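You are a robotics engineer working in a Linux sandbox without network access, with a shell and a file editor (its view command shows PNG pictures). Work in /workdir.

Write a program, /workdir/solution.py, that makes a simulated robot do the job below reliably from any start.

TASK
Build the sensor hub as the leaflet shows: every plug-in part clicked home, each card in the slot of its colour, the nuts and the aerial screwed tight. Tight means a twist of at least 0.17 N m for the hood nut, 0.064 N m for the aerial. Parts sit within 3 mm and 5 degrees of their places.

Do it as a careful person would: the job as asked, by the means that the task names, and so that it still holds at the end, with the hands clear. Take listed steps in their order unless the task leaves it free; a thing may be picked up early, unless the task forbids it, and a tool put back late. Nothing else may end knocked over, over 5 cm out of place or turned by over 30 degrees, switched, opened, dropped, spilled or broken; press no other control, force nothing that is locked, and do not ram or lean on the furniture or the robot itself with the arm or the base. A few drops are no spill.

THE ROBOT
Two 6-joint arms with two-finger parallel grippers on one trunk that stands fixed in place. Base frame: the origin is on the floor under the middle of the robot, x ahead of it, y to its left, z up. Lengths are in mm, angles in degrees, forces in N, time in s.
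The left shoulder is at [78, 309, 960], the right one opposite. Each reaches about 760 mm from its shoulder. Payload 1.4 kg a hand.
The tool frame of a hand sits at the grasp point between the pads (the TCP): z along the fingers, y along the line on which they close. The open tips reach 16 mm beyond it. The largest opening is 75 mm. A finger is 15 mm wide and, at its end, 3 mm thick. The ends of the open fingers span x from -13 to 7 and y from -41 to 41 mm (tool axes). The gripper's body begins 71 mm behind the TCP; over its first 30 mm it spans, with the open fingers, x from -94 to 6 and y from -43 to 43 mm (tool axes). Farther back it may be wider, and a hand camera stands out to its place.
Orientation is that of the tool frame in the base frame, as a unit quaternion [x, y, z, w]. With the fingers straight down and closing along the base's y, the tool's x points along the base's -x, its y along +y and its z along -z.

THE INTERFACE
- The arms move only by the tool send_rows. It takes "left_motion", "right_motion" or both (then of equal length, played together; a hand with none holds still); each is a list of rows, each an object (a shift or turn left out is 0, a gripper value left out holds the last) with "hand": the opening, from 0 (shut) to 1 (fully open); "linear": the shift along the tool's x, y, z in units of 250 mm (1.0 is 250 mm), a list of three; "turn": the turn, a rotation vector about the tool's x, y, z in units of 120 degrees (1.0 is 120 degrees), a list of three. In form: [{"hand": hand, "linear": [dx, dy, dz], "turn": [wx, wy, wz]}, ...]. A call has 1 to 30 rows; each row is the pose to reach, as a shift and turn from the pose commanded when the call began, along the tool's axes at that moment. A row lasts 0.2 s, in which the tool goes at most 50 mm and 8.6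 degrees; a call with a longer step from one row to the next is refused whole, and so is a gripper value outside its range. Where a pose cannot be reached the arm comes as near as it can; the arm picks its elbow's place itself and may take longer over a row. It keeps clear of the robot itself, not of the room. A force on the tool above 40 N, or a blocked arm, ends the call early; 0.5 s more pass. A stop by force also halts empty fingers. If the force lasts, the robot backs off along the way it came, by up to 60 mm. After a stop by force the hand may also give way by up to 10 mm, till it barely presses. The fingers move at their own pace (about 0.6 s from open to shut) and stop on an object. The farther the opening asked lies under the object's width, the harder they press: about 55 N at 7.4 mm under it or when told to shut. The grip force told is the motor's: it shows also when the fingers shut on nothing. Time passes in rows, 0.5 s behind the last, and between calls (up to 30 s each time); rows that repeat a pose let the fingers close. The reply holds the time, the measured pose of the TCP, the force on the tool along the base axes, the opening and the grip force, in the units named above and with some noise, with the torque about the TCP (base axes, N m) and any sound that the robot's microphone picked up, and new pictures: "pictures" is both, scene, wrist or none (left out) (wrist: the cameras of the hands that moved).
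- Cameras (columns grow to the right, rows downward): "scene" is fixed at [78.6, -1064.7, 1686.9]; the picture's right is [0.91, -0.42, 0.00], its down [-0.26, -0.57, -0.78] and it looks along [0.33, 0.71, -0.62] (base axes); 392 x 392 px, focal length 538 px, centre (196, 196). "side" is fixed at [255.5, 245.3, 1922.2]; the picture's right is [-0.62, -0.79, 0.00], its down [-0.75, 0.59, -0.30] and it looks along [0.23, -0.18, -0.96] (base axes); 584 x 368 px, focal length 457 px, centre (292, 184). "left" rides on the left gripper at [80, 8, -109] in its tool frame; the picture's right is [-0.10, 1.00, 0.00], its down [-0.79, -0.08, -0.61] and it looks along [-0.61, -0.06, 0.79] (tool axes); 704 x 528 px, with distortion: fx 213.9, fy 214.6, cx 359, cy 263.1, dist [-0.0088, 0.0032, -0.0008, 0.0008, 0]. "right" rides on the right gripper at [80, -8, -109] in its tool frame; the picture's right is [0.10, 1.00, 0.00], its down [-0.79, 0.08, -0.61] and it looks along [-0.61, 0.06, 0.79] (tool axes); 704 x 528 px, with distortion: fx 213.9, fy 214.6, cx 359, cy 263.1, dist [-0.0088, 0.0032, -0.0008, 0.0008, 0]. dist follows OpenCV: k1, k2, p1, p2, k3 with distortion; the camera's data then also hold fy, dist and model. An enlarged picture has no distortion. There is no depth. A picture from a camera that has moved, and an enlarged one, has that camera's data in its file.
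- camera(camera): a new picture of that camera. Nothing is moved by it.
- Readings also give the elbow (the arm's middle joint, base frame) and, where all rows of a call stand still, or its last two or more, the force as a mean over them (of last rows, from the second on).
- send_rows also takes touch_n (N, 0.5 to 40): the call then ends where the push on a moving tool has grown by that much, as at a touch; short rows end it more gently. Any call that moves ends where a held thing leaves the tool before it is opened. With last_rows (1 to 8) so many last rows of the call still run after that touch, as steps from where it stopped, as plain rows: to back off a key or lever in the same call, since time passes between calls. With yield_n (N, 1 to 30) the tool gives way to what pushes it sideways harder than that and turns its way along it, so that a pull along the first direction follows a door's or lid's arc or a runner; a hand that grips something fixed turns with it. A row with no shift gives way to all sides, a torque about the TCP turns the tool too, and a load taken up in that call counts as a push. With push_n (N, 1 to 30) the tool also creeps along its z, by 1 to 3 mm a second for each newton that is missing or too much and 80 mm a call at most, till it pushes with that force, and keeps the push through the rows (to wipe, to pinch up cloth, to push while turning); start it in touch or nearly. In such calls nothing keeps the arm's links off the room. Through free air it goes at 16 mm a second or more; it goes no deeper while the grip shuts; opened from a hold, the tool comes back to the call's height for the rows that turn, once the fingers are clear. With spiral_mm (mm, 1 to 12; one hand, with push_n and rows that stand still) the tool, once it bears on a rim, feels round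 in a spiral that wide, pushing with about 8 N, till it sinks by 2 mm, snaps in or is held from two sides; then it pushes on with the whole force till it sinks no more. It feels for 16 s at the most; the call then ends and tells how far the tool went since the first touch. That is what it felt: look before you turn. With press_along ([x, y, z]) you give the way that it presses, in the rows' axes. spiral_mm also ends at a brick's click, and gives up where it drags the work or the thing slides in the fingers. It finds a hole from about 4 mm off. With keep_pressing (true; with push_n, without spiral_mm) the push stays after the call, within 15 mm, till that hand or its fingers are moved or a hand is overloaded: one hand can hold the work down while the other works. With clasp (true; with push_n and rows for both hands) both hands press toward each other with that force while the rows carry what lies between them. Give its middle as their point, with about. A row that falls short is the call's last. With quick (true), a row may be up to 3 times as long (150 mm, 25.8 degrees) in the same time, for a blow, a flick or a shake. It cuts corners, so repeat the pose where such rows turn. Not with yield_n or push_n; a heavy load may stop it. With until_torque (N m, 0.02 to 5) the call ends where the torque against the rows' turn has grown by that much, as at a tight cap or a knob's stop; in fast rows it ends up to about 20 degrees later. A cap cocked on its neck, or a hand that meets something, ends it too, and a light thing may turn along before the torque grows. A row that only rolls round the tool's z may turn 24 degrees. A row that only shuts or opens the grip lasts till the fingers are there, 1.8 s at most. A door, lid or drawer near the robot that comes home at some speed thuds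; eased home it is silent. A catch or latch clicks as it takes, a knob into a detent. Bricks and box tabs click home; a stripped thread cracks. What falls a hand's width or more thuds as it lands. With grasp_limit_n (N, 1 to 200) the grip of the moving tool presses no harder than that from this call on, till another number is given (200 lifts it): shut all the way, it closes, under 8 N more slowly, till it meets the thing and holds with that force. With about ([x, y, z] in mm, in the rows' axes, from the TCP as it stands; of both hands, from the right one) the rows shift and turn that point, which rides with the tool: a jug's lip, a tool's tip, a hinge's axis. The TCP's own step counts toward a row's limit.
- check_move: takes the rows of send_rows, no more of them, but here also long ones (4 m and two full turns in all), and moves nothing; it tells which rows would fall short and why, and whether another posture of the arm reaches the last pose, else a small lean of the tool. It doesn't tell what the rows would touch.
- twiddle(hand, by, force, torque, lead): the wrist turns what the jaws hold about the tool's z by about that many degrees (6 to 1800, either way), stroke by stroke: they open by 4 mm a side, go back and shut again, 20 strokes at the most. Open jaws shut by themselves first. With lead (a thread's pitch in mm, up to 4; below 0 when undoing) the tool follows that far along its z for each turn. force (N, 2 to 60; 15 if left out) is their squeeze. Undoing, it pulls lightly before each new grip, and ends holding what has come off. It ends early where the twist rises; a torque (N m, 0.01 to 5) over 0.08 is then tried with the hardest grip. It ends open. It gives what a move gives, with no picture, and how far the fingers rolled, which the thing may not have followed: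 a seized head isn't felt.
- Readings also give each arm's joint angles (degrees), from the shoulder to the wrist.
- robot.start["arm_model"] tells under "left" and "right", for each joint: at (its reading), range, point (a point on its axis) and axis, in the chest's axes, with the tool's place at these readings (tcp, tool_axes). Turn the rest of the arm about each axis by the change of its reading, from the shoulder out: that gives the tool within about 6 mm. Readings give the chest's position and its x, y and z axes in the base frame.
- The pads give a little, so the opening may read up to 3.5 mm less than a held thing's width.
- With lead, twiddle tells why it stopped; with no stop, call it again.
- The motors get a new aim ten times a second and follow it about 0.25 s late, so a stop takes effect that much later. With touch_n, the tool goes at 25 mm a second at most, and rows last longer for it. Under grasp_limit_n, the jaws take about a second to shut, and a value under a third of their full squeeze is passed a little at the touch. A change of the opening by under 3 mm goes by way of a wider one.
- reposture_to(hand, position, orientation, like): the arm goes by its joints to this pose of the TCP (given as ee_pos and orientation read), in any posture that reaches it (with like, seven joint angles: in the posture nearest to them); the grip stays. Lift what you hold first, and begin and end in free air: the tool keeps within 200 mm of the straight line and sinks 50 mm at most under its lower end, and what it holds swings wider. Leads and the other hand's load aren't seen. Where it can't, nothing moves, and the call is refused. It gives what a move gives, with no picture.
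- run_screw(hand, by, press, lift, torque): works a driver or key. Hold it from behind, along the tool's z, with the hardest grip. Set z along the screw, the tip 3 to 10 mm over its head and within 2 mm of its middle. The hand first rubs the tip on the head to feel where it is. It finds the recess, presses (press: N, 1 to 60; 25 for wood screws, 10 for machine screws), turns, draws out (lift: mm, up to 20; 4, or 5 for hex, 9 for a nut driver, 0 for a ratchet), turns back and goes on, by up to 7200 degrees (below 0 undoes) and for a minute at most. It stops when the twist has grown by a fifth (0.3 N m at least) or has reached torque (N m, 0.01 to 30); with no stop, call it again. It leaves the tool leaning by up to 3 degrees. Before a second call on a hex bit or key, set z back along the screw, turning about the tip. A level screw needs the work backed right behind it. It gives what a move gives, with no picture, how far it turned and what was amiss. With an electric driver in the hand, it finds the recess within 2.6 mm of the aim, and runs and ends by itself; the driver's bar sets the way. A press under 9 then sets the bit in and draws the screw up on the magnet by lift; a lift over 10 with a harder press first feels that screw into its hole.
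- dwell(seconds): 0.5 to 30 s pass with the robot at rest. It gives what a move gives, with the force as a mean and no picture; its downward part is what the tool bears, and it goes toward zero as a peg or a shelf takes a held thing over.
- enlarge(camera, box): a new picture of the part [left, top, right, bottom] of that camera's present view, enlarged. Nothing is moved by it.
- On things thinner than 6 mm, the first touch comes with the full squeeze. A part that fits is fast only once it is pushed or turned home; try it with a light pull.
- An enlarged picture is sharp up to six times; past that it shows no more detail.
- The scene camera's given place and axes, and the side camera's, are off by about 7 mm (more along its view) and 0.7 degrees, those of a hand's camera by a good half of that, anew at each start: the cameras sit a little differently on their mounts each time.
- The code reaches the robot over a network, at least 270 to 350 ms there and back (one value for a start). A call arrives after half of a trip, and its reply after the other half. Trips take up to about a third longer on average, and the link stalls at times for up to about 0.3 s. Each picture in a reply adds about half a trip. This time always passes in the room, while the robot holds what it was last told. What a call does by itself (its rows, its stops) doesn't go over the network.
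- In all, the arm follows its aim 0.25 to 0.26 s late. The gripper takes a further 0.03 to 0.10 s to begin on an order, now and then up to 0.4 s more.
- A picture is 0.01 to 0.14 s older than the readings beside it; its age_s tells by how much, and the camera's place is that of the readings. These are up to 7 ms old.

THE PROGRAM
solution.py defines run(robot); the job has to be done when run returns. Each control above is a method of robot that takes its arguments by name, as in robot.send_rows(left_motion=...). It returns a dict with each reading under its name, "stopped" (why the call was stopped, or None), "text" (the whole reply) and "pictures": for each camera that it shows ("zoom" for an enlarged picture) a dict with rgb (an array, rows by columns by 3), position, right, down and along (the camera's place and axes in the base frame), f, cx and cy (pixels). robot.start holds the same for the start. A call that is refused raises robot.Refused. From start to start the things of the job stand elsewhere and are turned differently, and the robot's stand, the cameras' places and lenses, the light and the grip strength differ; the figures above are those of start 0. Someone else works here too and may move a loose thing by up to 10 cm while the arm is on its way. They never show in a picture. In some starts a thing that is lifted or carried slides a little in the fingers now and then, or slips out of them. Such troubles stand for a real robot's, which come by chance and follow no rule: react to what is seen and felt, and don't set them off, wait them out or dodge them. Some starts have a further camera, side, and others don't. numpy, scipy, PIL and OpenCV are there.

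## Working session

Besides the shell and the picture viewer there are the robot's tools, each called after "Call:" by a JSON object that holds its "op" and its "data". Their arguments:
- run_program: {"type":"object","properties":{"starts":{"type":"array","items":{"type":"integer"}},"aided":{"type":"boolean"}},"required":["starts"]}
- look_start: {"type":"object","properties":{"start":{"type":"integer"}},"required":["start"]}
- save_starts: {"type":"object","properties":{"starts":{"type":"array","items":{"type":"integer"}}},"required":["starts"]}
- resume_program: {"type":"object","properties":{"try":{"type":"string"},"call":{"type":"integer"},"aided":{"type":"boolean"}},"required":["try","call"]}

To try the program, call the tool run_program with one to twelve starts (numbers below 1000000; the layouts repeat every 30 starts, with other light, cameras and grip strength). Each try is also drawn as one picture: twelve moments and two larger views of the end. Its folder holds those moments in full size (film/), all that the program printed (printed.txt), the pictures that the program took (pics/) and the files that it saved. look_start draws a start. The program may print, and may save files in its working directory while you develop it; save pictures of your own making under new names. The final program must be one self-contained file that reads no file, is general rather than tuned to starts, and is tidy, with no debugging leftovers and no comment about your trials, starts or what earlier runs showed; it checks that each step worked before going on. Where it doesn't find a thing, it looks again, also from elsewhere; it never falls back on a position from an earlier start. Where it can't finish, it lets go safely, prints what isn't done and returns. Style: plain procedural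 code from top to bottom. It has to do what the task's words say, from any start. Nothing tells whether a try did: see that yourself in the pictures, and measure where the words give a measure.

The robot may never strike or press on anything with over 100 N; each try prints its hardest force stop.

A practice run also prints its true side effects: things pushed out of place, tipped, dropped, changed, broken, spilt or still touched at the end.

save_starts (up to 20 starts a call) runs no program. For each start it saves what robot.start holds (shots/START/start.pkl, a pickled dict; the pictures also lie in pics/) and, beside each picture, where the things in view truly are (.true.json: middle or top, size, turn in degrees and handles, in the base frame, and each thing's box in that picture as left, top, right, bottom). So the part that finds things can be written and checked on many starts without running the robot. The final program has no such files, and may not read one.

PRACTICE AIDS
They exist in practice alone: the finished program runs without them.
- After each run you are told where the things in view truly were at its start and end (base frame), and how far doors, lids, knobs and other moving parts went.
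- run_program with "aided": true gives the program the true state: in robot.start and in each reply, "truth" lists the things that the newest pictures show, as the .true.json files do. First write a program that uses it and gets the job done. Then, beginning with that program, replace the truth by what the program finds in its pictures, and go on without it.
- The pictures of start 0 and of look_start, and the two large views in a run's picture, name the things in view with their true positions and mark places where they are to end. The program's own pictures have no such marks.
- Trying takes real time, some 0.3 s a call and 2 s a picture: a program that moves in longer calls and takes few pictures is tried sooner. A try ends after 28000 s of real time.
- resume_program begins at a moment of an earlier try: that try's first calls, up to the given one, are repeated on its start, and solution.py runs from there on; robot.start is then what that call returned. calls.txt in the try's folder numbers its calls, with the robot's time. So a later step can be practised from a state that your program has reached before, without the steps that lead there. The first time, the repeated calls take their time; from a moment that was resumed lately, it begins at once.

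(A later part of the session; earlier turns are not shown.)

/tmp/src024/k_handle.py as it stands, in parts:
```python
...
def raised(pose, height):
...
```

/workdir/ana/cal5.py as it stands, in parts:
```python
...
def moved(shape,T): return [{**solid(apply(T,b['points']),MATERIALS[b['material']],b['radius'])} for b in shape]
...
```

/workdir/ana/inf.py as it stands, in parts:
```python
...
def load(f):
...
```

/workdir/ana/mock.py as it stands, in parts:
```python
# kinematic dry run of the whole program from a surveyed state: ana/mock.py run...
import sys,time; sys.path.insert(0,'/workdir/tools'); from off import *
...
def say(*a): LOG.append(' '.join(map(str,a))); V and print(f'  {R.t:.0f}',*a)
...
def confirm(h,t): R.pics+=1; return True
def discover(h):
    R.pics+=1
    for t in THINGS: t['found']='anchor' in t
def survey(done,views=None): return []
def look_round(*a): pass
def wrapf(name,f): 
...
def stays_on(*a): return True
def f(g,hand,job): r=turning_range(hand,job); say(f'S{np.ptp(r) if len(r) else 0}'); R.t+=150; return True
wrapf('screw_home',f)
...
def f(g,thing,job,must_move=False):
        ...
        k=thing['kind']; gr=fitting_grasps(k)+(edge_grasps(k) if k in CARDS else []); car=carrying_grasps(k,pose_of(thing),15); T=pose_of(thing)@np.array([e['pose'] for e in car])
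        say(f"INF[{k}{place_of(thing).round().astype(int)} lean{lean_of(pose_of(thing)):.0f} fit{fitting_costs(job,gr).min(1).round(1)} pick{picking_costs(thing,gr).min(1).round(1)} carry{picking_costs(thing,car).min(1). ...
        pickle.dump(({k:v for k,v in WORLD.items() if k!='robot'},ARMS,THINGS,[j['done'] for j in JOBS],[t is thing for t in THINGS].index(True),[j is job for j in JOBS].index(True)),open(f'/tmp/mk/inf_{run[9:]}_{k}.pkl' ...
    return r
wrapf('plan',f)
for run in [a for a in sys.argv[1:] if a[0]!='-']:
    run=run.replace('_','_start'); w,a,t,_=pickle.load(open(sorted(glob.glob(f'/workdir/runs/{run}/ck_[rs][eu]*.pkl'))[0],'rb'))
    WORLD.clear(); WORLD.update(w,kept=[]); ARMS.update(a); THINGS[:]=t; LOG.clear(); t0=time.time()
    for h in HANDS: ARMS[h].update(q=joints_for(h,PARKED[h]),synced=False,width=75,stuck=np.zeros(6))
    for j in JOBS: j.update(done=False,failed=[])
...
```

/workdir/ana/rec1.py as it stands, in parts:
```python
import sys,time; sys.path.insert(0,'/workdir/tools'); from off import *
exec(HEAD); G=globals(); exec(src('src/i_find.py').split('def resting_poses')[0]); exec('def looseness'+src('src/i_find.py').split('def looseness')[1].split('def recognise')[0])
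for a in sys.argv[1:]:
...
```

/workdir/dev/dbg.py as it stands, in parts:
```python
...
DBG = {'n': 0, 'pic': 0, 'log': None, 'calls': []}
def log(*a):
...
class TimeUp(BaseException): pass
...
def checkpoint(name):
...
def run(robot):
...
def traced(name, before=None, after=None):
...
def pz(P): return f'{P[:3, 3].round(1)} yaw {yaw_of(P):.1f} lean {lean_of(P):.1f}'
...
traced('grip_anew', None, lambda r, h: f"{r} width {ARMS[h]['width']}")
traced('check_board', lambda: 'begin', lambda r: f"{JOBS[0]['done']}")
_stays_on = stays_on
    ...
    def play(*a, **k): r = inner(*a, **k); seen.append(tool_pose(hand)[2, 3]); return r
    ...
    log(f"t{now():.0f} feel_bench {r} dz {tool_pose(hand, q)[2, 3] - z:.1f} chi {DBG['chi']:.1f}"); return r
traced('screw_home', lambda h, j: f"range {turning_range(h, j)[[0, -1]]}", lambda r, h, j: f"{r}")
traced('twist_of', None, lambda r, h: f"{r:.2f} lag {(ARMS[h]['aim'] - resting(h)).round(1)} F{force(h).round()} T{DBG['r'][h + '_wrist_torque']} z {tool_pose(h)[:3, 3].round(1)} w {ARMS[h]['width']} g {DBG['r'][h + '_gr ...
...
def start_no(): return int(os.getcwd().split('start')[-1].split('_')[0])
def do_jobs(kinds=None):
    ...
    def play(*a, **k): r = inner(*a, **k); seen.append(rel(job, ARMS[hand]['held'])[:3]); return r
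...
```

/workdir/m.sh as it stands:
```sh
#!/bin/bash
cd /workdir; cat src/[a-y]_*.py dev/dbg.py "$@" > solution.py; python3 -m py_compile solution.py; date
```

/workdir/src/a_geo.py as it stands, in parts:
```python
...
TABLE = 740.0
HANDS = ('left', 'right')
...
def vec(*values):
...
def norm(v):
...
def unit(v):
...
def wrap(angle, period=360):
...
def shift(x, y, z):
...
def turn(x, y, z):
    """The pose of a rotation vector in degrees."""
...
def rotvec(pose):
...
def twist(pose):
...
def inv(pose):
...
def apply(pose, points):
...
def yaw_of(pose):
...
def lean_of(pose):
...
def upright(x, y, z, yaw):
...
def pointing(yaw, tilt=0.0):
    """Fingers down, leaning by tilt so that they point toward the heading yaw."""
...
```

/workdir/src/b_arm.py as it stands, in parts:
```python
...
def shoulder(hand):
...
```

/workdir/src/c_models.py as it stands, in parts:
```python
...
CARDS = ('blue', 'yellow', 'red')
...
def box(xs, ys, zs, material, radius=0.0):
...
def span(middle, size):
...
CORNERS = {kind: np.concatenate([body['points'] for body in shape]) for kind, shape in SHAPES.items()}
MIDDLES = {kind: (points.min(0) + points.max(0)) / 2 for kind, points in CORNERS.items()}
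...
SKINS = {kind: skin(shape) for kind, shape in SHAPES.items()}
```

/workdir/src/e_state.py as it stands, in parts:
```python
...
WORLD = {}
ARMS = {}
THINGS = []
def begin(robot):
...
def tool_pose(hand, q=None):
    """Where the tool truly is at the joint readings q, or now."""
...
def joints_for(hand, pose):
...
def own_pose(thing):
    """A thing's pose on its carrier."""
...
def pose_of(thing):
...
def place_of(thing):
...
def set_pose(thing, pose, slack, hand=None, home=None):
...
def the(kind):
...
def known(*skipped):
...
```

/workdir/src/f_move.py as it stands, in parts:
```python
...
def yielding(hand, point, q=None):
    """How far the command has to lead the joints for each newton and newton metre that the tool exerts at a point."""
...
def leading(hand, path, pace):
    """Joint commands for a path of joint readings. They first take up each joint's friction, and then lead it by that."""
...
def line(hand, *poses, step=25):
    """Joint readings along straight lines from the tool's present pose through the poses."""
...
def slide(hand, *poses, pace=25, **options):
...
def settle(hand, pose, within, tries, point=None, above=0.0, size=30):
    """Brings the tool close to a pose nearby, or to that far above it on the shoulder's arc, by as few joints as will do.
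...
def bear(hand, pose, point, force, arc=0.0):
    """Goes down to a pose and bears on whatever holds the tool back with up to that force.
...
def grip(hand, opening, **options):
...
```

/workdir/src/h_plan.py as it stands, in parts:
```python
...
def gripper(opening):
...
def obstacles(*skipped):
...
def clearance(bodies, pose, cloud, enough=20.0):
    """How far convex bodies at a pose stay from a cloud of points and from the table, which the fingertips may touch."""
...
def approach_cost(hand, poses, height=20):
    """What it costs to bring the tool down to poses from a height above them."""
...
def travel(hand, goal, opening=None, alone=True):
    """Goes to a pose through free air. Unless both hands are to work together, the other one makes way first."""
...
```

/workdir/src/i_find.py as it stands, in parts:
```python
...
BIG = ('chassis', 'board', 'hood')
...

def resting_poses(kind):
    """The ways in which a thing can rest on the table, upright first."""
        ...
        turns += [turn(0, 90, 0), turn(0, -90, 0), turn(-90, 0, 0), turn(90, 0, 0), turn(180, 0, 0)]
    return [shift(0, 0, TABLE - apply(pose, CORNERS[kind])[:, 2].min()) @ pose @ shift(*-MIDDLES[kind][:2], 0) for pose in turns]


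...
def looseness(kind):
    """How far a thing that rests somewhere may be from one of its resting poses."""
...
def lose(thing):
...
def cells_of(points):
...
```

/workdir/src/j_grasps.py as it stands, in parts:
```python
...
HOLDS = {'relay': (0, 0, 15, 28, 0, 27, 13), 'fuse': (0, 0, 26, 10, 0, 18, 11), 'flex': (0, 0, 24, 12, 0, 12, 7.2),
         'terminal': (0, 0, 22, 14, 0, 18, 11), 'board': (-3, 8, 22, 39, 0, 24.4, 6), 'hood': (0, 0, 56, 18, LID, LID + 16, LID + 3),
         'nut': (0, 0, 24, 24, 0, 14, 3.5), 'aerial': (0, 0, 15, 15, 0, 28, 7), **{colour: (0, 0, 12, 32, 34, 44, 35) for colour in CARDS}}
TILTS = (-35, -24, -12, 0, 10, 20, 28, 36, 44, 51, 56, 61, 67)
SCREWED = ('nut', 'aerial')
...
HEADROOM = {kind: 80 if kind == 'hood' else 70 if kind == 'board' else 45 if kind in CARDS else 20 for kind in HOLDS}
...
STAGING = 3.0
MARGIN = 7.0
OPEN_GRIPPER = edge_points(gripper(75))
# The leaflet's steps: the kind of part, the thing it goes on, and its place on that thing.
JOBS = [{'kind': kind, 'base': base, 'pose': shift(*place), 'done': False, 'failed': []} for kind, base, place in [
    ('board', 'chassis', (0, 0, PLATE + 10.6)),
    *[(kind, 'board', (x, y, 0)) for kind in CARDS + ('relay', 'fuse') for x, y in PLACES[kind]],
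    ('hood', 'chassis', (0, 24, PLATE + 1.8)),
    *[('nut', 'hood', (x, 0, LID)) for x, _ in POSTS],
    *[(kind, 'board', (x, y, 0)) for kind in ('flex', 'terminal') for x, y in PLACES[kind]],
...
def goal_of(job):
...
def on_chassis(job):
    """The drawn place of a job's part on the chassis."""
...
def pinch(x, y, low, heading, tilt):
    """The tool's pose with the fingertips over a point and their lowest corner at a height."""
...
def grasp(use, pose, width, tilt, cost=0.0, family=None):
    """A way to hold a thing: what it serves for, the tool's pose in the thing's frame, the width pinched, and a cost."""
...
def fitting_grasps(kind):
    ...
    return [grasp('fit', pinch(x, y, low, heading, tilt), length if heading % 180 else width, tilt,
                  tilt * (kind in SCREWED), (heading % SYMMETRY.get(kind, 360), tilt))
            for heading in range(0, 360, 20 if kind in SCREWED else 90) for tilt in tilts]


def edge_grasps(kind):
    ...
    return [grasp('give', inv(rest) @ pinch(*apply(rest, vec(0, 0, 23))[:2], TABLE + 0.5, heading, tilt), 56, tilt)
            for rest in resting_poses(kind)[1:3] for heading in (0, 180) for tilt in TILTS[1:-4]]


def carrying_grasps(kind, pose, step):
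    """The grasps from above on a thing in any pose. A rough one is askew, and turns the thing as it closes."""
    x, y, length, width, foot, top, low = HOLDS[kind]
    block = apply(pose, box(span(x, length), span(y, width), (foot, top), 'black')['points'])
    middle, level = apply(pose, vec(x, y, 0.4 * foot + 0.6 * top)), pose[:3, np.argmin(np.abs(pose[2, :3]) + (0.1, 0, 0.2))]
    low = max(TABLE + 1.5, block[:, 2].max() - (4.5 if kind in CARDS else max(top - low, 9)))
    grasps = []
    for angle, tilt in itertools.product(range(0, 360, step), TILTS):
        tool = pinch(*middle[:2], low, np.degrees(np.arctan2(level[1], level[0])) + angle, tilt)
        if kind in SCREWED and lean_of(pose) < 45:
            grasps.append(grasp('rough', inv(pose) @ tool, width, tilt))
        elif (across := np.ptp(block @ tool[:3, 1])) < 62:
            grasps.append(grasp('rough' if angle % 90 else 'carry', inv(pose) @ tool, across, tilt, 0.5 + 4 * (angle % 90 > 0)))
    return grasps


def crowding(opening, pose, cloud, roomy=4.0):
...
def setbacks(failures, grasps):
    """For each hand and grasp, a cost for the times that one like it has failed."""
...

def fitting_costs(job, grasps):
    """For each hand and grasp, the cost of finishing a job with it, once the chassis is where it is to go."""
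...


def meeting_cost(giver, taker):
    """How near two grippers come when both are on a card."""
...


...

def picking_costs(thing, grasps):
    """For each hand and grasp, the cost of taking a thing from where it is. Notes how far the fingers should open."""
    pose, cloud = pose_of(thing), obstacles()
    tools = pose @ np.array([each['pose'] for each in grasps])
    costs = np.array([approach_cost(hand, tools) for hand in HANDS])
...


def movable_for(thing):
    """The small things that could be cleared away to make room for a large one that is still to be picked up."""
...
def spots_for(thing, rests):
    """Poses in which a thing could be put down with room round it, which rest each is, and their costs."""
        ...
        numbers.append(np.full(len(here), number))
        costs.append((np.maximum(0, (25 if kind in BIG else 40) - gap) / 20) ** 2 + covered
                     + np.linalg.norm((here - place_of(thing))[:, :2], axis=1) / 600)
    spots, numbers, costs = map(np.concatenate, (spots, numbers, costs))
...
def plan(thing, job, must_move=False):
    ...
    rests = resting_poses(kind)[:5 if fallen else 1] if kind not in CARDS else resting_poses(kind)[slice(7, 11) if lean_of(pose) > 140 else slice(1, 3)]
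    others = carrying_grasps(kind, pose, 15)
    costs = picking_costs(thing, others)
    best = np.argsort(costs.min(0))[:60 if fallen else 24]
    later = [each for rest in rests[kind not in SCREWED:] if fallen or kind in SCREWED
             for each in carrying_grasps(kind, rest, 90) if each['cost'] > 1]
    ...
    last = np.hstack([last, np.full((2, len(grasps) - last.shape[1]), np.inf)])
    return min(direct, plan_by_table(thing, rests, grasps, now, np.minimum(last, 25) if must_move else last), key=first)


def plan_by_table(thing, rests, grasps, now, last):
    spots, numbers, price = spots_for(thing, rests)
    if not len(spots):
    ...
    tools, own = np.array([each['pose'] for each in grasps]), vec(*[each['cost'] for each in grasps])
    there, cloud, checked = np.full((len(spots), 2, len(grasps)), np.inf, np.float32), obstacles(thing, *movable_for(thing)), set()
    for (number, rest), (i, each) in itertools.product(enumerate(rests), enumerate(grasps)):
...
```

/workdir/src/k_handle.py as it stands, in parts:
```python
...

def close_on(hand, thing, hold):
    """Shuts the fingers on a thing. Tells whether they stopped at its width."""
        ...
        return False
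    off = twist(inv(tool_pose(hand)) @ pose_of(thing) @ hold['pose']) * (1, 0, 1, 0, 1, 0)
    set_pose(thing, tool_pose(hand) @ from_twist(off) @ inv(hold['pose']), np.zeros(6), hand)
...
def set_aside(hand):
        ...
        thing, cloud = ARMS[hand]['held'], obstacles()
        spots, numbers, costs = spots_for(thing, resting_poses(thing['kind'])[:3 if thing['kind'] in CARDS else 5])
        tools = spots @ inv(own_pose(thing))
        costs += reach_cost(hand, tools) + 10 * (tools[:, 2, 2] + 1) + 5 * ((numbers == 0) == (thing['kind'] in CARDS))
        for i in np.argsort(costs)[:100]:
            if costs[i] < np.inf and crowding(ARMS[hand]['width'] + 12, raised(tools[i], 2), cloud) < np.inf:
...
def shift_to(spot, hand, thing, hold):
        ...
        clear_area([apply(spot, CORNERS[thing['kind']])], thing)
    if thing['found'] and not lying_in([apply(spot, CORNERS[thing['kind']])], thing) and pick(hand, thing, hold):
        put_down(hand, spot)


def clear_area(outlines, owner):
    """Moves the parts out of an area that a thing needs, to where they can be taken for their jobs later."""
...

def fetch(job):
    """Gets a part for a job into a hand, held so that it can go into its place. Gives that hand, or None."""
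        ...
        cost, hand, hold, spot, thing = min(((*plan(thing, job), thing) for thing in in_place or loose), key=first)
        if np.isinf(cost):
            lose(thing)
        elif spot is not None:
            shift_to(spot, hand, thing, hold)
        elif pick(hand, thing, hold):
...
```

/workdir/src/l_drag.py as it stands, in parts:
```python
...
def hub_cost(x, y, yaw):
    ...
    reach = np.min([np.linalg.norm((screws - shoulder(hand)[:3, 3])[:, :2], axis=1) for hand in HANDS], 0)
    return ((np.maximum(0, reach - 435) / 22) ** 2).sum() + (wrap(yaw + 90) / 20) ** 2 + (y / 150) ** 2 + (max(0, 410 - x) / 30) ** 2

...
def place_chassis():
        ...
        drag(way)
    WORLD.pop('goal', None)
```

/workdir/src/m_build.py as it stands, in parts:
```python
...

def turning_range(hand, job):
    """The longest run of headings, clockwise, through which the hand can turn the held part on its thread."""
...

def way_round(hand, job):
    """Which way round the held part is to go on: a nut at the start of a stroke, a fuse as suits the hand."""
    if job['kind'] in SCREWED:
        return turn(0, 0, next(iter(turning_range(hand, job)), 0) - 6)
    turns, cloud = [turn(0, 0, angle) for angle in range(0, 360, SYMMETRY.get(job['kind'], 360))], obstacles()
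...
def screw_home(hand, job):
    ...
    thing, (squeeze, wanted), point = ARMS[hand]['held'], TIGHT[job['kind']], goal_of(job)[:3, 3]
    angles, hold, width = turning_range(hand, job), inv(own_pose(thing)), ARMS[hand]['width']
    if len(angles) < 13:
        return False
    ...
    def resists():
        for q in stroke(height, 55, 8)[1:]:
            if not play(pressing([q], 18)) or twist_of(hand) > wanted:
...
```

```bash
cd /workdir; cat > /tmp/e5.py <<'EOF'
exec(open('/workdir/tools/ed.py').read())
G='src/j_grasps.py'
sub(G,"TILTS = (-35, -24, -12, 0, 10, 20, 28, 36, 44, 51, 56, 61, 67)","TILTS = (-35, -24, -12, 0, 10, 20, 28, 36, 43, 48, 52, 56, 60, 65)")
sub(G,"tilt * (kind in SCREWED), (heading","tilt / 4 * (kind in SCREWED), (heading")
sub(G,"for tilt in TILTS[1:-4]]","for tilt in TILTS[1:-5]]")
sub(G,'''    low = max(TABLE + 1.5, block[:, 2].max() - (4.5 if kind in CARDS else max(top - low, 9)))
    grasps = []
    for angle, tilt in itertools.product(range(0, 360, step), TILTS):
        tool = pinch(*middle[:2], low, np.degrees(np.arctan2(level[1], level[0])) + angle, tilt)
        if kind in SCREWED and lean_of(pose) < 45:
            grasps.append(grasp('rough', inv(pose) @ tool, width, tilt))
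        elif (across := np.ptp(block @ tool[:3, 1])) < 62:
            grasps.append(grasp('rough' if angle % 90 else 'carry', inv(pose) @ tool, across, tilt, 0.5 + 4 * (angle % 90 > 0)))
''','''    low = max(TABLE + 1.5, block[:, 2].max() - (4.5 if kind in CARDS else max(top - low, 9)))
    grasps, ground = [], apply(pose, MIDDLES[kind] * (1, 1, 0))[2] if lean_of(pose) < 20 else TABLE
    for angle, tilt in itertools.product(range(0, 360, step), TILTS):
        sparing_camera = min(ground + 4 + 2.5 * (tilt - 50.5), block[:, 2].max() - (7 if kind in BIG else 4.5))
        tool = pinch(*middle[:2], max(low, sparing_camera), np.degrees(np.arctan2(level[1], level[0])) + angle, tilt)
        if kind in SCREWED and lean_of(pose) < 45:
            grasps.append(grasp('rough', inv(pose) @ tool, width, tilt, 0, tilt))
        elif (across := np.ptp(block @ tool[:3, 1])) < 62:
            grasps.append(grasp('rough' if angle % 90 else 'carry', inv(pose) @ tool, across, tilt, 0.5 + 4 * (angle % 90 > 0), tilt))
''')
cut(G,'def fitting_costs(','def meeting_cost(','''def hub_pose():
    """Where the chassis is, or is being taken."""
    return WORLD.get('goal', pose_of(the('chassis')))


def hub_points(job=JOBS[-1]):
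    """Points on the hub as it will be when a job's turn has come."""
    before = next(i for i, other in enumerate(JOBS) if other is job)
    return apply(hub_pose(), np.concatenate([SKINS['chassis']] + [
        apply(on_chassis(other), SKINS[other['kind']]) for i, other in enumerate(JOBS) if i < before or other['done']]))


def turning_range(hand, place, hold, most=4.5):
    """The longest run of headings, clockwise, through which a hand can turn a part at a place."""
    angles = np.arange(360, -360, -5)
    tools = place @ np.array([upright(0, 0, 2, angle) for angle in angles]) @ hold
    return max((run[1:] for run in np.split(angles, np.flatnonzero(approach_cost(hand, tools) > most))), key=len)


def fitting_costs(job, grasps):
    """For each hand and grasp, the cost of finishing a job with it."""
    place, cloud, costs = hub_pose() @ on_chassis(job), hub_points(job), np.full((2, len(grasps)), np.inf)
    if 'goal' not in WORLD:
        cloud = np.concatenate([cloud, obstacles(*[thing for thing in THINGS if thing['home'] or thing['kind'] in ('chassis', job['kind'])])])
    tools = place @ np.array([each['pose'] for each in grasps])
    reaches = np.array([approach_cost(hand, tools, HEADROOM[job['kind']]) for hand in HANDS])
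    for family in {each['family'] for each in grasps if each['use'] == 'fit'}:
        alike = [i for i, each in enumerate(grasps) if each['family'] == family]
        if job['kind'] in SCREWED:
            sweeps = vec(*[5 * len(turning_range(hand, place, grasps[alike[0]]['pose'], 2)) for hand in HANDS])
            cost = np.where(sweeps > 40, (240 / (sweeps + 1)) ** 2 - 1, np.inf)
        else:
            cost = np.min([reaches[:, i] + crowding(grasps[i]['width'] + 4, tools[i], cloud, 2.5) for i in alike], 0)
        costs[:, alike] = cost[:, None] + grasps[alike[0]]['cost']
    costs += setbacks(job['failed'], grasps)
    for i, each in enumerate(grasps):
        if each['use'] == 'give':
            for h in (0, 1):
                takers = [j for j in np.argsort(costs[1 - h]) if grasps[j]['use'] == 'fit' and costs[1 - h, j] < np.inf][:4]
                costs[h, i] = min([costs[1 - h, j] + meeting_cost(each['pose'], grasps[j]) for j in takers], default=np.inf)
    return costs


''')
sub(G,"def picking_costs(thing, grasps):","def picking_costs(thing, grasps, cloud):")
sub(G,'''    pose, cloud = pose_of(thing), obstacles()
    tools = pose @ np.array''','''    tools = pose_of(thing) @ np.array''')
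sub(G,"picking_costs(thing, grasps)\n    h, i","picking_costs(thing, grasps, obstacles())\n    h, i")
sub(G,'''    costs = picking_costs(thing, others)
    best = np.argsort(costs.min(0))[:60 if fallen else 24]
''','''    costs, tilts = picking_costs(thing, others, obstacles()), vec(*[each['family'] for each in others])
    ranked = [np.where(tilts == tilt, row, np.inf) for row in costs for tilt in TILTS]
    best = sorted({i for row in ranked for i in np.argsort(row)[:6 if fallen else 3] if row[i] < np.inf})
''')
sub(G,'''    return min(direct, plan_by_table(thing, rests, grasps, now, np.minimum(last, 25) if must_move else last), key=first)


def plan_by_table(thing, rests, grasps, now, last):
''','''    cloud = obstacles(thing, *movable_for(thing))
    if must_move:
        last, cloud = np.minimum(last, 25), np.concatenate([cloud, hub_points(job)])
    return min(direct, plan_by_table(thing, rests, grasps, now, last, cloud), key=first)


def plan_by_table(thing, rests, grasps, now, last, cloud):
    """The cheapest plan with stops on the bench, given the costs of each grasp now and at the last, and what is in the way."""
''')
sub(G,"there, cloud, checked = np.full((len(spots), 2, len(grasps)), np.inf, np.float32), obstacles(thing, *movable_for(thing)), set()","there, checked = np.full((len(spots), 2, len(grasps)), np.inf, np.float32), set()")
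K='src/k_handle.py'
cut(K,'def clear_area(','def fetch(','''def drawing_strokes(thing):
    """The strokes, with their costs, by which a hand on its side could draw a far thing nearer, its fingertips on top."""
    kind, cloud, others = thing['kind'], obstacles(), obstacles(thing)
    x, y, length, width, foot, top, _ = HOLDS[kind]
    block = apply(pose_of(thing), box(span(x, length), span(y, width), (foot, top), 'black')['points'])
    upper = block[np.argsort(-block[:, 2])[:4]]
    points = [upper.mean(0), *(0.6 * upper.mean(0) + 0.4 * upper)]
    for hand in HANDS:
        outward = np.degrees(np.arctan2(*(points[0] - shoulder(hand)[:3, 3])[1::-1]))
        for aside, tilt, roll, (i, point) in itertools.product((-20, 0, 20), range(42, 67, 4), (-90, 90), enumerate(points)):
            start = shift(*point) @ pointing(outward + aside, tilt) @ turn(0, 0, roll) @ shift(0.5, -2 * np.sign(roll), -16)
            cost = approach_cost(hand, start) + (tilt / 40) ** 2 + abs(aside) / 40 + 0.5 * (i > 0)
            if cost < np.inf and (cost := cost + crowding(0, raised(start, 3), cloud, 2)) < np.inf:
                way = apply(turn(0, 0, outward + aside), vec(-1, 0, 0))
                free = [far for far in (25, 50, 75, 100) if WORLD['bench'][cells_of(point + (far + 15) * way)]
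                        and min(clearance(gripper(0), raised(shift(*far * way) @ start, z), others, 4) for z in (0, -6)) > 2]
                if far := 25 * sum(far == 25 * (i + 1) for i, far in enumerate(free)):
                    yield cost + 100 / far, hand, start, shift(*far * way) @ start


def draw_nearer(thing):
    """Draws a thing that is too far to be grasped toward the robot. Tells whether there was a way to try that."""
    if thing['kind'] in BIG or min(norm((place_of(thing) - shoulder(hand)[:3, 3])[:2]) for hand in HANDS) < 620:
        return False
    _, hand, start, end = min(drawing_strokes(thing), key=first, default=(0, None, 0, 0))
    if hand is None:
        return False
    before = place_of(thing)
    travel(hand, raised(start, 45), 40)
    if confirm(hand, thing):
        start, end = (shift(*place_of(thing) - before) @ pose for pose in (start, end))
        grip(hand, 0)
        settle(hand, raised(start, 6), 1.5, 3)
        bear(hand, raised(start, -2), start[:3, 3], 4)
        play({hand: leading(hand, line(hand, end), 8) - 4 * yielding(hand, end[:3, 3], joints_for(hand, end))[:, 2]})
        set_pose(thing, shift(*(tool_pose(hand) - start)[:2, 3], 0) @ pose_of(thing), looseness(thing['kind']))
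        slide(hand, raised(tool_pose(hand), 60), opening=40)
        lose(thing)
    discover(hand)
    look_round([thing['kind']], lambda: thing['found'])
    return True


def move_away(in_the_way):
    """Moves parts to where they can be taken for their jobs later, until in_the_way() names none that can be moved."""
    for _ in range(24):
        for thing in sorted(in_the_way(), key=lambda thing: (len(thing['failed']), thing['kind'] not in BIG)):
            jobs = [job for job in JOBS if job['kind'] == thing['kind']]
            cost, hand, hold, spot = plan(thing, min(jobs, key=lambda job: abs(place_of(thing)[1] / 5 + job['pose'][0, 3])), must_move=True)
            if np.isfinite(cost):
                shift_to(spot, hand, thing, hold)
                break
            if draw_nearer(thing):
                break
        else:
            break


def clear_area(outlines, owner):
    """Moves the parts out of an area that a thing needs."""
    kept = WORLD['kept']
    WORLD['kept'] = kept + [points + MARGIN * unit(points - points.mean(0)) for points in outlines]
    move_away(lambda: lying_in(outlines, owner))
    WORLD['kept'] = kept


def out_of_reach():
    """The small parts that will be hard to take when their turn has come."""
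    def cost(thing):
        cloud = np.concatenate([SKINS['nut'][:0], hub_points(next(job for job in JOBS[::-1] if job['kind'] == thing['kind']))])
        return picking_costs(thing, carrying_grasps(thing['kind'], pose_of(thing), 15), cloud).min()
    return [thing for thing in known() if thing['kind'] not in BIG + ('aerial',) and len(thing['failed']) < 3 and cost(thing) > 8]


''')
sub(K,"np.concatenate([SKINS['nut'][:0], hub_points(next(job for job in JOBS[::-1] if job['kind'] == thing['kind']))])","hub_points(next(job for job in JOBS[::-1] if job['kind'] == thing['kind']))")
sub(K,'''        if np.isinf(cost):
            lose(thing)
''','''        if np.isinf(cost):
            if not draw_nearer(thing):
                lose(thing)
''')
sub(G,"def hub_points(job=JOBS[-1]):","def hub_points(job):")
L='src/l_drag.py'
sub(L,"/ 22) ** 2).sum() + (wrap(yaw + 90) / 20) ** 2 + (y / 150) ** 2","/ 28) ** 2).sum() + (wrap(yaw + 90) / 15) ** 2 + (y / 110) ** 2")
sub(L,"    WORLD.pop('goal', None)","    WORLD.pop('goal', None)\n    move_away(out_of_reach)")
M='src/m_build.py'
cut(M,'def turning_range(','def way_round(','')
sub(M,"next(iter(turning_range(hand, job)), 0)","next(iter(turning_range(hand, goal_of(job), inv(own_pose(ARMS[hand]['held'])))), 0)")
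sub(M,'''    angles, hold, width = turning_range(hand, job), inv(own_pose(thing)), ARMS[hand]['width']
    if len(angles) < 13:''','''    hold, width = inv(own_pose(thing)), ARMS[hand]['width']
    angles = turning_range(hand, goal_of(job), hold)
    if len(angles) < 9:''')
sub(M,"stroke(height, 55, 8)","stroke(height, min(55, sweep), 8)")
sub('ana/mock.py',"r=turning_range(hand,job);","r=turning_range(hand,goal_of(job),inv(own_pose(ARMS[hand]['held'])));")
sub('ana/mock.py',"picking_costs(thing,gr)","picking_costs(thing,gr,obstacles())")
sub('ana/mock.py',"picking_costs(thing,car)","picking_costs(thing,car,obstacles())")
sub('ana/mock.py',"wrapf('plan',f)","""wrapf('plan',f)
def f(g,thing): a=place_of(thing); r=g(thing); say(f"DRAW{thing['kind']}{r}{(place_of(thing)-a)[:2].round()}"); return r
wrapf('draw_nearer',f)
def f(g): r=g(); r and say('FAR',*[t['kind'] for t in r]); return r
wrapf('out_of_reach',f)""")
sub('ana/mock.py',"for t in THINGS: t['found']='anchor' in t","for t in THINGS: t['found']='anchor' in t")
sub('dev/dbg.py',"turning_range(h, j)[[0, -1]]","turning_range(h, goal_of(j), inv(own_pose(ARMS[h]['held'])))[[0, -1]]")
sub('dev/dbg.py',"traced('check_board'","traced('draw_nearer', lambda t: f\"{t['kind']} {pz(pose_of(t))}\", lambda r, t: f\"{r} {t['found']} {pz(pose_of(t))}\")\ntraced('check_board'")
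EOF
python3 /tmp/e5.py; export OMP_NUM_THREADS=1; ./mk.sh 3 9 10 14 18 19 13 2 | cut -c1-1500
```

```text
L3 183 cpu 107 time 1737 R:rf0/15 > U:lf0/10 > X:rf0/12 > T:lf0/14 > nut:rf0/24 > DRAG[540.  -8.]-89>[412.   0.]-90(0.0) INF[board[755 381 768] lean4 fit[0.1 0.1] pick[3.6 inf] carry[3.4 inf] reach[ 0. inf]] DRAWboardFalse[0. 0.] NOT:board blue:lr20/19 > blue:lg0/56 H36/12 yellow:lg19/56 H36/32 red:lc20/32 > red:lg0/56 H20/12 R:rf10/28 R:lf28/28 R:lf20/15 U:lf20/10 U:lf43/26 hood:rf43/56 > hood:rf20/18 nut:rr36/24 > nut:lf0/24 S240 nut:rr43/24 > nut:rf0/24 S240 X:rf28/24 X:rf10/12 X:rf0/12 X:rf0/12 > X:rf0/12 T:rf0/14 T:lf10/14 T:rf0/22 > T:rf0/14 aerial:rf1/15 S240
L9 249 cpu 110 time 1808 yellow:lg27/56 > R:lf0/15 > U:lf0/26 > X:lf0/24 > X:lf0/12 > DRAG[580. 135.]-90>[420. 180.]-90(3.2) FAR X INF[X[724  -6 759] lean0 fit[0.6 3.2] pick[inf inf] carry[inf inf] reach[inf 0.5]] DRAWXFalse[0. 0.] INF[board[715 511 764] lean6 fit[0.  3.6] pick[inf inf] carry[ 7. inf] reach[ 0. inf]] DRAWboardFalse[0. 0.] NOT:board blue:lc36/32 > blue:rg0/56 H0/12 yellow:rg0/56 H0/12 red:lg36/56 > red:rg28/56 H0/12 R:lf0/15 R:lf0/15 R:lf43/15 > R:lf0/28 U:lf0/26 U:lf52/10 > U:lf0/10 hood:rf52/18 nut:lf0/24 S235 nut:lr48/24 > nut:lf4/24 S230 INF[X[724  -6 759] lean0 fit[0.6 inf] pick[inf inf] carry[inf inf] reach[inf 0.5]] X:lf0/12 INF[X[724  -6 759] lean0 fit[0.6 inf] pick[inf inf] carry[inf inf] reach[inf 0.5]] X:lf0/12 INF[X[724  -6 759] lean0 fit[0.6 inf] pick[inf inf] carry[inf inf] reach[inf 0.5]] X:lf43/24 INF[X[724  -6 759] lean0 fit[0.6 3.2] pick[inf inf] carry[inf inf] reach[inf 0.5]] DRAWXTrue[-100.   -7.] X:rf43/24 T:rf20/14 T:rf10/14 INF[T[ 746 -121  749] lean0 fit[0.3 0.6] pick[inf inf] carry[inf 7.2] reach[inf  0.]] DRAWTTrue[-100.    9.] T:rf36/14 > T:lf0/14 aerial:rf0/15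 > aerial:lf0/15 S240
L10 190 cpu 113 time 1752 R:rf0/28 > R:rf0/28 > U:rf10/26 > U:lf0/10 > T:rf0/14 > nut:rf0/24 > DRAG[519. -56.]-93>[420. -20.]-90(0.0) FAR blue INF[blue[671  -4 742] lean82 fit[0.  0.1] pick[inf inf] carry[inf inf] reach[0. 0.]] DRAWblueTrue[-90.  44.] R:lf0/28 > board:lc36/22 > board:lf10/22 blue:lg27/56 H28/12 yellow:lf37/32 red:lc20/32 > red:lg0/56 H20/12 R:rf0/28 R:rf0/15 R:lf20/15 U:rf0/26 U:lf20/10 hood:rf20/56 nut:rr20/24 > nut:lf0/24 S235 nut:rf0/24 S235 X:rf36/24 X:rf0/12 > X:rf10/12 X:rr43/25 > X:rf0/12 NOT:X(unseen) T:rf0/14 T:rf0/14 T:rf28/22 aerial:rf1/15 S235
L14 74 cpu 95 time 1692 yellow:lc0/12 > R:lf0/15 > U:lf0/26 > X:rf0/24 > X:rf0/12 > X:rf0/12 > T:lf0/14 > T:rf20/22 > T:lf0/14 > nut:rr0/24 > DRAG[604. 134.]-89>[420.  20.]-90(0.6) INF[board[705 553 764] lean5 fit[0.1 0.3] pick[7.4 inf] carry[3.5 inf] reach[ 0. inf]] DRAWboardFalse[0. 0.] NOT:board blue:lf49/32 yellow:lg0/56 H28/12 red:lg10/56 H20/12 R:lf28/28 R:lf20/15 R:lf43/28 > R:lf20/15 U:lf20/10 U:rf20/26 hood:rf36/56 nut:rr36/24 > nut:lf0/24 S240 nut:rf0/24 S235 X:rf28/24 X:rf10/12 X:rf0/12 NOT:X(unseen) T:lf0/14 T:rf0/14 T:lf10/14 aerial:rf4/15 S230
L18 168 cpu 101 time 1756 R:lf0/15 > X:rf0/12 > X:rf10/12 > X:lf0/24 > nut:lf0/24 > DRAG[577.  87.]-90>[412.  -0.]-90(0.0) FAR T INF[T[696 -14 749] lean0 fit[0.3 0.3] pick[inf inf] carry[13.4  9.9] reach[0.1 0. ]] DRAWTTrue[-100.   -7.] board:lr56/44 > board:lf20/22 blue:lg10/56 H28/32 yellow:lf6/32 red:lc0/13 > red:lg0/56 H20/12 R:lf28/28 R:lf20/15 R:lf20/28 U:lf52/10 > U:lf20/10 U:lr48/25 > U:lf10/10 hood:rf36/56 nut:lf0/24 S240 nut:rr52/24 > nut:rf0/24 S235 X:lf0/12 X:rf10/12 X:rf0/12 X:rf48/24 T:rf28/22 T:rf0/14 > T:rf0/14 T:rr43/26 > T:rf0/14 aerial:rf0/15 S235
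L19 169 cpu 104 time 1924 R:rf10/15 > R:rf36/15 > U:rf0/10 > X:lf0/12 > X:rf0/12 > T:rf0/22 > T:rf0/22 > nut:rr20/24 > nut:lf0/24 > DRAG[660. -83.]-79>[468. -40.]-90(5.0) board:lf43/22 > U:rf0/10 > X:rf0/12 > nut:rf0/24 > board:rf43/22 > board:rf20/39 blue:lf46/32 yellow:lg1/56 H28/12 red:lg10/56 H20/12 R:rf0/28 R:rf10/28 R:lf36/28 U:rf0/10 U:rr52/25 > U:rf0/10 hood:rr65/52 > hood:rf28/56 nut:lf8/24 S230 nut:rf0/24 S235 X:lf0/12 X:rf10/12 X:rf0/12 X:rf36/12 > X:rf0/12 T:rf0/14 T:rf0/14 T:rf10/14 aerial:rf3/15 S230
L13 73 cpu 75 time 1743 red:lg1/56 > R:lf28/15 > R:rf10/15 > U:rf0/26 > nut:rf0/24 > nut:rf0/24 > DRAG[550. -91.]-87>[420. -20.]-90(0.0) red:lg20/56 > R:lf0/15 > board:lf37/22 > board:lf10/22 blue:lf27/32 yellow:lf37/32 red:lg20/56 H20/12 R:rf0/28 R:lf28/15 R:lf20/15 U:rf0/10 U:lf52/10 > U:lf20/10 hood:rf52/56 nut:rr28/24 > nut:lf0/24 S240 nut:rf0/24 S240 X:rf28/24 X:rf10/12 X:rf28/24 X:rf52/12 > X:rf0/12 T:rf0/14 T:rf0/14 T:rf0/14 aerial:rf5/15 S230
L2 212 cpu 64 time 1670 R:rf10/28 > X:rf0/12 > X:rf0/12 > X:lf0/12 > T:rf0/14 > T:rf0/14 > nut:lf0/24 > DRAG[580.  88.]-91>[420. -20.]-90(0.0) board:lf42/22 blue:lc10/33 > blue:lg0/56 H28/12 yellow:lg1/56 H20/12 red:lf11/12 R:rf0/28 R:lf28/15 R:lf28/15 U:rf28/26 U:lf20/26 hood:rf60/56 nut:lf0/24 S240 nut:rr48/24 > nut:rf0/24 S235 X:lf0/12 X:rf0/12 X:rf0/12 X:rf28/24 T:rf0/14 T:rf0/14 T:rf0/14 aerial:rf1/15 S240
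```

```bash
cd /workdir; export OMP_NUM_THREADS=1 OPENBLAS_NUM_THREADS=1; cat > /tmp/a.py <<'EOF'
__name__='x'; exec(open('/workdir/ana/inf.py').read())
for f in sys.argv[1:]:
    th,job=load(f'/tmp/mk/inf_{f}.pkl'); P=pose_of(th); print(f,pz if 0 else '',P[:3,3].round(),rotvec(P@turn(0,0,-yaw_of(P))).round(1),yaw_of(P))
    car=carrying_grasps('board',P,15); c=picking_costs(th,car,obstacles())[0]; rests=resting_poses('board')[:1]
    spots,_,price=spots_for(th,rests); print(len(spots)); cloud=obstacles(th,*movable_for(th))
    for i in np.argsort(c)[:6]:
        e=car[i]
        if c[i]<np.inf:
            a=approach_cost('left',spots@e['pose']); ok=np.flatnonzero(a<3)
            cr=np.array([crowding(e['width']+14,spots[k]@e['pose']@shift(0,0,-3),cloud,6) for k in ok[:150]])
            print(e['family'],e['use'],round(e['width']),round(c[i],1),'tilt flat',round(180-lean_of(e['pose'])),'incl',round((e['pose'])[2,1],2),'table',round(clearance(gripper(e['width']+10),rests[0]@e['pose'],cloud[:0]),1),len(ok),(cr<np.inf).sum(),[spots[k][:2,3].round().tolist() for k in ok[:150][cr<np.inf][:3]])
EOF
python3 /tmp/a.py 183_board 249_board 74_board
```

```text
183_board  [754. 382. 757.] [ 1.3  4.  -0. ] 14.645619803565904
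870
60 carry 40 3.4 tilt flat 64 incl -0.04 table -12.1 156 0 []
56 carry 40 3.7 tilt flat 60 incl -0.04 table -3.9 150 0 []
56 rough 44 7.6 tilt flat 60 incl -0.02 table -4.7 130 0 []
60 rough 44 7.6 tilt flat 64 incl -0.02 table -12.9 133 0 []
60 rough 45 8.1 tilt flat 63 incl -0.05 table -10.8 202 0 []
60 rough 45 8.9 tilt flat 64 incl -0.0 table -12.9 148 0 []
249_board  [713. 511. 752.] [0.3 5.9 0. ] 62.136117328310775
510
56 rough 44 7.0 tilt flat 62 incl -0.03 table -9.1 180 0 []
56 rough 46 7.1 tilt flat 61 incl -0.06 table -7.9 150 0 []
56 rough 39 7.1 tilt flat 62 incl -0.01 table -9.2 197 0 []
60 rough 44 7.3 tilt flat 66 incl -0.03 table -16.0 180 0 []
60 rough 39 7.3 tilt flat 66 incl -0.01 table -16.2 201 0 []
60 rough 45 7.9 tilt flat 64 incl -0.08 table -12.8 123 0 []
74_board  [704. 554. 753.] [1.4 4.5 0. ] -164.61807182208517
674
60 carry 40 3.5 tilt flat 64 incl -0.04 table -13.0 256 0 []
56 carry 40 3.7 tilt flat 60 incl -0.04 table -3.9 257 0 []
56 rough 45 7.9 tilt flat 59 incl -0.06 table -2.3 285 0 []
60 rough 45 8.4 tilt flat 63 incl -0.06 table -11.4 286 0 []
60 rough 46 9.1 tilt flat 62 incl -0.07 table -9.2 302 0 []
52 carry 40 9.2 tilt flat 56 incl -0.04 table -4.0 256 0 []
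```

```bash
cd /workdir; grep -h -A14 "pick .* \(board\|hood\) rough" runs/02[2345]_start*/log.txt | grep "pick\|close_on\|put_down" | cut -c1-170 | head -30; grep -l "pick .* \(board\|hood\) rough" runs/02[2345]_start*/log.txt
```

```text
[139] t357 pick left board rough w44 open60 tilt51 at [735.5 434.2 744.8] yaw -29.3 lean 3.4 q[-11.  80.  35.  13.  94.   2.]
[149] t378   close_on -> True width 43.2 of 44.5
[150] t379   pick -> True width 43.1
[150] t379 put_down left [410.   12.  741.6] yaw -90.0 lean 0.0
[198] t382 pick right hood rough w52 open68 tilt67 at [ 770.9 -465.2  739.7] yaw -47.4 lean 0.4 q[-15.  76.  43.  -7.  78.  -4.]
[205] t403   close_on -> True width 17.4 of 52.4
[206] t405   pick -> True width 17.4
[206] t405 put_down right [ 618. -356.  740.] yaw -90.0 lean 0.0
runs/023_start78/log.txt
runs/024_start169/log.txt
```

```bash
cd /workdir; cat > /tmp/e6.py <<'EOF'
exec(open('/workdir/tools/ed.py').read())
I='src/i_find.py'; G='src/j_grasps.py'; K='src/k_handle.py'
sub(I,'''def resting_poses(kind):''','''def grounded(kind, pose):
    """A thing's pose, turned like another, in which it touches the table."""
    pose = shift(*-apply(pose, MIDDLES[kind] * (1, 1, 0))) @ pose
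    return shift(0, 0, TABLE - apply(pose, CORNERS[kind])[:, 2].min()) @ pose


def resting_poses(kind):''')
sub(I,"return [shift(0, 0, TABLE - apply(pose, CORNERS[kind])[:, 2].min()) @ pose @ shift(*-MIDDLES[kind][:2], 0) for pose in turns]","return [grounded(kind, pose) for pose in turns]")
sub(G,'''def carrying_grasps(''','''def block_of(kind, pose):
    x, y, length, width, foot, top, _ = HOLDS[kind]
    return apply(pose, np.array(list(itertools.product(span(x, length), span(y, width), (foot, top)))))


def carrying_grasps(''')
sub(G,"    block = apply(pose, box(span(x, length), span(y, width), (foot, top), 'black')['points'])\n    middle,","    block = block_of(kind, pose)\n    middle,")
sub(G,"    x, y, length, width, foot, top, low = HOLDS[kind]\n    block = block_of","    x, y, _, width, foot, top, low = HOLDS[kind]\n    block = block_of")
sub(K,'''    x, y, length, width, foot, top, _ = HOLDS[kind]
    block = apply(pose_of(thing), box(span(x, length), span(y, width), (foot, top), 'black')['points'])
''','''    block = block_of(kind, pose_of(thing))
''')
sub(G,'''    others = carrying_grasps(kind, pose, 15)
''','''    rests += [grounded(kind, pose)] * (kind == 'board')
    others = carrying_grasps(kind, pose, 15)
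''')
sub(G,'''** 2 + covered
''','''** 2 + covered + number * (kind in BIG)
''')
sub(K,'''        spots, numbers, costs = spots_for(thing, resting_poses(thing['kind'])[:3 if thing['kind'] in CARDS else 5])
''','''        rests = resting_poses(thing['kind'])[:3 if thing['kind'] in CARDS else 5] + [grounded('board', pose_of(thing))] * (thing is the('board'))
        spots, numbers, costs = spots_for(thing, rests)
''')
sub(K,'''        for i in np.argsort(costs)[:100]:''','''        for i in np.argsort(costs)[:600]:''')
sub(K,'''def close_on(hand, thing, hold):''','''def turn_aside(thing, hold, width):
    """Closing askew, the fingers turn a thing till it is as wide as they stand. Gives the grasp that has come of that."""
    pose, block = pose_of(thing), block_of(thing['kind'], pose_of(thing))
    for angle in sorted(range(-60, 61, 3), key=abs):
        spin = shift(*block.mean(0)) @ turn(0, 0, angle) @ shift(*-block.mean(0))
        if np.ptp(apply(spin, block) @ (pose @ hold['pose'])[:3, 1]) < width + 3:
            set_pose(thing, spin @ pose, np.zeros(6))
            return hold if abs(angle) < 8 else {**hold, 'pose': inv(spin @ pose) @ pose @ hold['pose'], 'width': width}
    return hold


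def close_on(hand, thing, hold):''')
sub(K,'''    off = twist(inv(tool_pose(hand)) @ pose_of(thing) @ hold''','''    if hold['use'] == 'rough' and thing['kind'] in BIG:
        hold = turn_aside(thing, hold, width)
    off = twist(inv(tool_pose(hand)) @ pose_of(thing) @ hold''')
sub(K,'''thing) and pick(hand, thing, hold):
        put_down(hand, spot)
''','''thing) and pick(hand, thing, hold):
        if ARMS[hand]['hold'] is hold:
            put_down(hand, spot)
        set_aside(hand)
''')
sub('ana/mock.py',"say(f\"INF[","(job['kind'] in BIG or V) and say(f\"INF[")
EOF
python3 /tmp/e6.py; export OMP_NUM_THREADS=1; MF=-v T=200 ./mk.sh 3 9 14 18 | grep -B4 -A2 "board" | cut -c1-200
```

```text
  105 >[362. 365.] [-10.  34. 113.  37.  90. -10.]
  117 nut:rf0/24 at [368.  -8. 747.] open 16 q [39. 52. 80. 51. 90. 45.]
  134 >[ 490. -228.] [ 12.  59.  68.  57.  90. -24.]
  176 DRAG[540.  -8.]-89>[412.   0.]-90(0.0)
  176 board:lc60/40 at [755. 381. 768.] open 16 q [-5. 72. 55. -3. 98.  5.]
  194 >[490. 508.] [-36.  38. 127. -36.  59. -20.]
  205 board:lf7/39 at [491. 508. 763.] open 16 q [-24.  60.  61.  56.  89. -25.]
  244 blue:lr20/19 at [497. 277. 753.] open 16 q [  0.  44.  93.  30.  79. -30.]
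  261 >[538. -52.] [ 28.  64.  69.   7.  60. -37.]
--
  168 DRAG[580. 135.]-90>[420. 180.]-90(3.2)
  168 FAR X
  168 INF[X[724  -6 759] lean0 fit[0.6 3.2] pick[inf inf] carry[inf inf] reach[inf 0.5]]
  168 DRAWXFalse[0. 0.]
  168 board:lr60/45 at [715. 511. 764.] open 16 q [-12.  74.  49.   3. 120.  17.]
  187 >[634. 156.] [  1.  70.  53.  29.  35. -58.]
  200 board:lf48/22 at [633. 155. 764.] open 16 q [ 21.  66.  58.  24. 129.  39.]
  239 blue:lc36/13 at [530. 547. 740.] open 16 q [-22.  62.  63.  47. 126.  73.]
  258 >[554.  28.] [ 19.  64.  59.  27.  69. -19.]
--
  248 >[426. 333.] [ -3.  44.  95.  42.  89. -15.]
  260 nut:rr0/24 at [484. -25. 747.] open 16 q [ 27.  62.  62.  56.  88. 104.]
  278 >[ 474. -356.] [-14.  45.  97.  39.  88. 104.]
  327 DRAG[604. 134.]-89>[420.  20.]-90(0.6)
  327 board:lc60/40 at [705. 553. 764.] open 16 q [-22.  72.  55.  -6.  83.  -0.]
  345 >[570. 188.] [ -2.  68.  54.  61.  29. -90.]
  359 board:lf5/39 at [569. 187. 764.] open 16 q [  9.  63.  55.  60.  94. 103.]
  404 blue:lf49/32 at [497. 400. 753.] open 16 q [  2.  51.  86.  44. 138.  96.]
  455 yellow:lg0/56 at [394. 550. 744.] open 16 q [-41.  52.  82.  47.  89.  52.]
--
  170 DRAG[577.  87.]-90>[412.  -0.]-90(0.0)
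  170 FAR T
  170 INF[T[696 -14 749] lean0 fit[0.3 0.3] pick[inf inf] carry[13.4  9.9] reach[0.1 0. ]]
  191 DRAWTTrue[-100.   -7.]
  191 board:lr56/44 at [737. 430. 758.] open 16 q [-10.  73.  51.  -1.  95.   2.]
  211 >[570. 156.] [  7.  47. 103. -19.  59. -23.]
  221 board:lf20/22 at [570. 156. 753.] open 16 q [16. 62. 59. 38. 97. 14.]
  260 blue:lg10/56 at [383. 358. 742.] open 16 q [ -9.  31. 120.  20.  85. -38.]
  300 H28/32
```

```bash
cd /workdir; python3 - <<'EOF'
exec(open('/workdir/tools/ed.py').read())
sub('src/k_handle.py',"for hand in HANDS) < 620:","for hand in HANDS) < FAR:")
sub('src/j_grasps.py',"MARGIN = 7.0\n","MARGIN = 7.0\nFAR = 620\n")
EOF
cat > dev/t12.py <<'EOF'
def main(robot):
    global FAR, fitting_grasps
    n = start_no(); DBG['cap'] = 1000
    begin(robot); log(os.getcwd()); prepare(); checkpoint('survey')
    place_chassis(); checkpoint('placed')
    if n % 30 in (19, 1, 2, 12):
        if n % 30 in (1, 2):
            inner = fitting_grasps
            fitting_grasps = lambda kind: [g for g in inner(kind) if kind not in SCREWED or g['family'][1] == (12 if n % 30 == 1 else 8)]
        DBG['cap'] = 1250
        return do_jobs(('hood', 'nut', 'aerial'))
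    FAR = 0
    def r(t): return min(norm((place_of(t) - shoulder(h)[:3, 3])[:2]) for h in HANDS)
    for t in sorted([t for t in known() if t['kind'] not in BIG + ('aerial',) and r(t) > 580], key=lambda t: -r(t))[:4]:
        if t['found']: draw_nearer(t)
    FAR = 620
    do_jobs(('board',))
EOF
export OMP_NUM_THREADS=1; ./m.sh dev/t12.py; python3 ana/drydbg.py 2>&1 | tail -3; cat tools/ev.py | head -60
```

```text
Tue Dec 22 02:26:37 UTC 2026
t 1095 cpu 66 not:
# ev.py run... : one compact line of events per run
import sys,re,glob
for a in sys.argv[1:]:
  for run in sorted(glob.glob('/workdir/runs/'+(a.replace('_','_start') if '_' in a else a+'_start*'))):
    out=[]; 
    for l in open(run+'/log.txt',errors='ignore'):
        m=re.match(r'\[(\d+)\] +(?:t(\d+) +)?(.*)',l)
        if not m:
            if 'Error' in l: out.append('CRASH:'+l.strip()[:60])
            continue
        n,t,s=m.groups(); w=s.split()
        if not w: continue
        if s.startswith('do_job ====='): out.append(f'\n  [{n}] t{t} {w[2].upper()}')
        elif s.startswith('do_job ->') and 'False' in s: out.append('**NOTDONE**')
        elif w[0]=='pick' and w[1]!='->': out.append(f'{w[2]}:{w[1][0]}{w[3][0]}{w[6][4:]}')
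        elif s.startswith('pick -> False'): out[-1]+=f'!{n}'
        elif s.startswith('close_on -> False'): out[-1]+=f'(w{w[4]}/{w[6]})'
        elif w[0]=='put_down': out.append('>')
        elif w[0]=='hand_over' and w[1]=='->': out.append('H' if w[2]=='True' else f'H!{n}')
        elif w[0]=='lose': out.append(f'lose({w[1]})@{n}')
        elif w[0]=='drag' and w[1]=='->': out.append('DRAG'+re.sub(r' +',' ',s[7:]).split(' 7')[0].replace('[ ','[')+']')
        elif w[0]=='line_up' and w[1]=='->' and w[2]=='[]': out.append(f'lineup!{n}')
        elif w[0] in('enter','has_entered'): out.append('E' if w[3]=='True' else f'e!{n}'+re.sub(r' +',' ',s[s.index('['):]).replace('[ ','[').rsplit(' ',3)[0][:16])
        elif w[0]=='push_home': out.append('P' if w[2]=='True' else f'p!{n}')
        elif w[0]=='lies_home': out.append('L' if w[2]=='True' else f'l!{n}')
        elif w[0]=='screw_home' and w[1]=='->': out.append('S' if w[2]=='True' else f's!{n}')
        elif w[0]=='feel_round': out.append('~')
        elif w[0]=='NOTE': out.append('{'+s[5:]+'}')
        elif w[0]=='>' and ('stopped' in s or 'pop' in s or 'thud' in s or 'crack' in s or 'reach' in s):
            k='force' if 'force' in s else 'left' if 'left the tool' in s else 'pop' if 'pop' in s else 'thud' if 'thud' in s else 'crack' if 'crack' in s else 'reach' if 'reach' in s else 'tq' if 'torque' in s or 'twist' in s else s[2:40]
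            out.append(f'<{k}@{n}>')
        elif w[0]=='REFUSED': out.append(f'<REFUSED@{n}>')
        elif s.startswith('CHECKPOINT survey'): out.append(f'surveyed@{n}')
    s=' '.join(out)
    s=re.sub(r'\n  \[\d+\] t\d+ (\w+) \w+:[lr]f-?\d+ (E|E [PLS]|P) ?(?=\n|$)',lambda m:' '+m.group(1).lower()+'✓ ',s)
    print(run.split('/')[-1],s)
```

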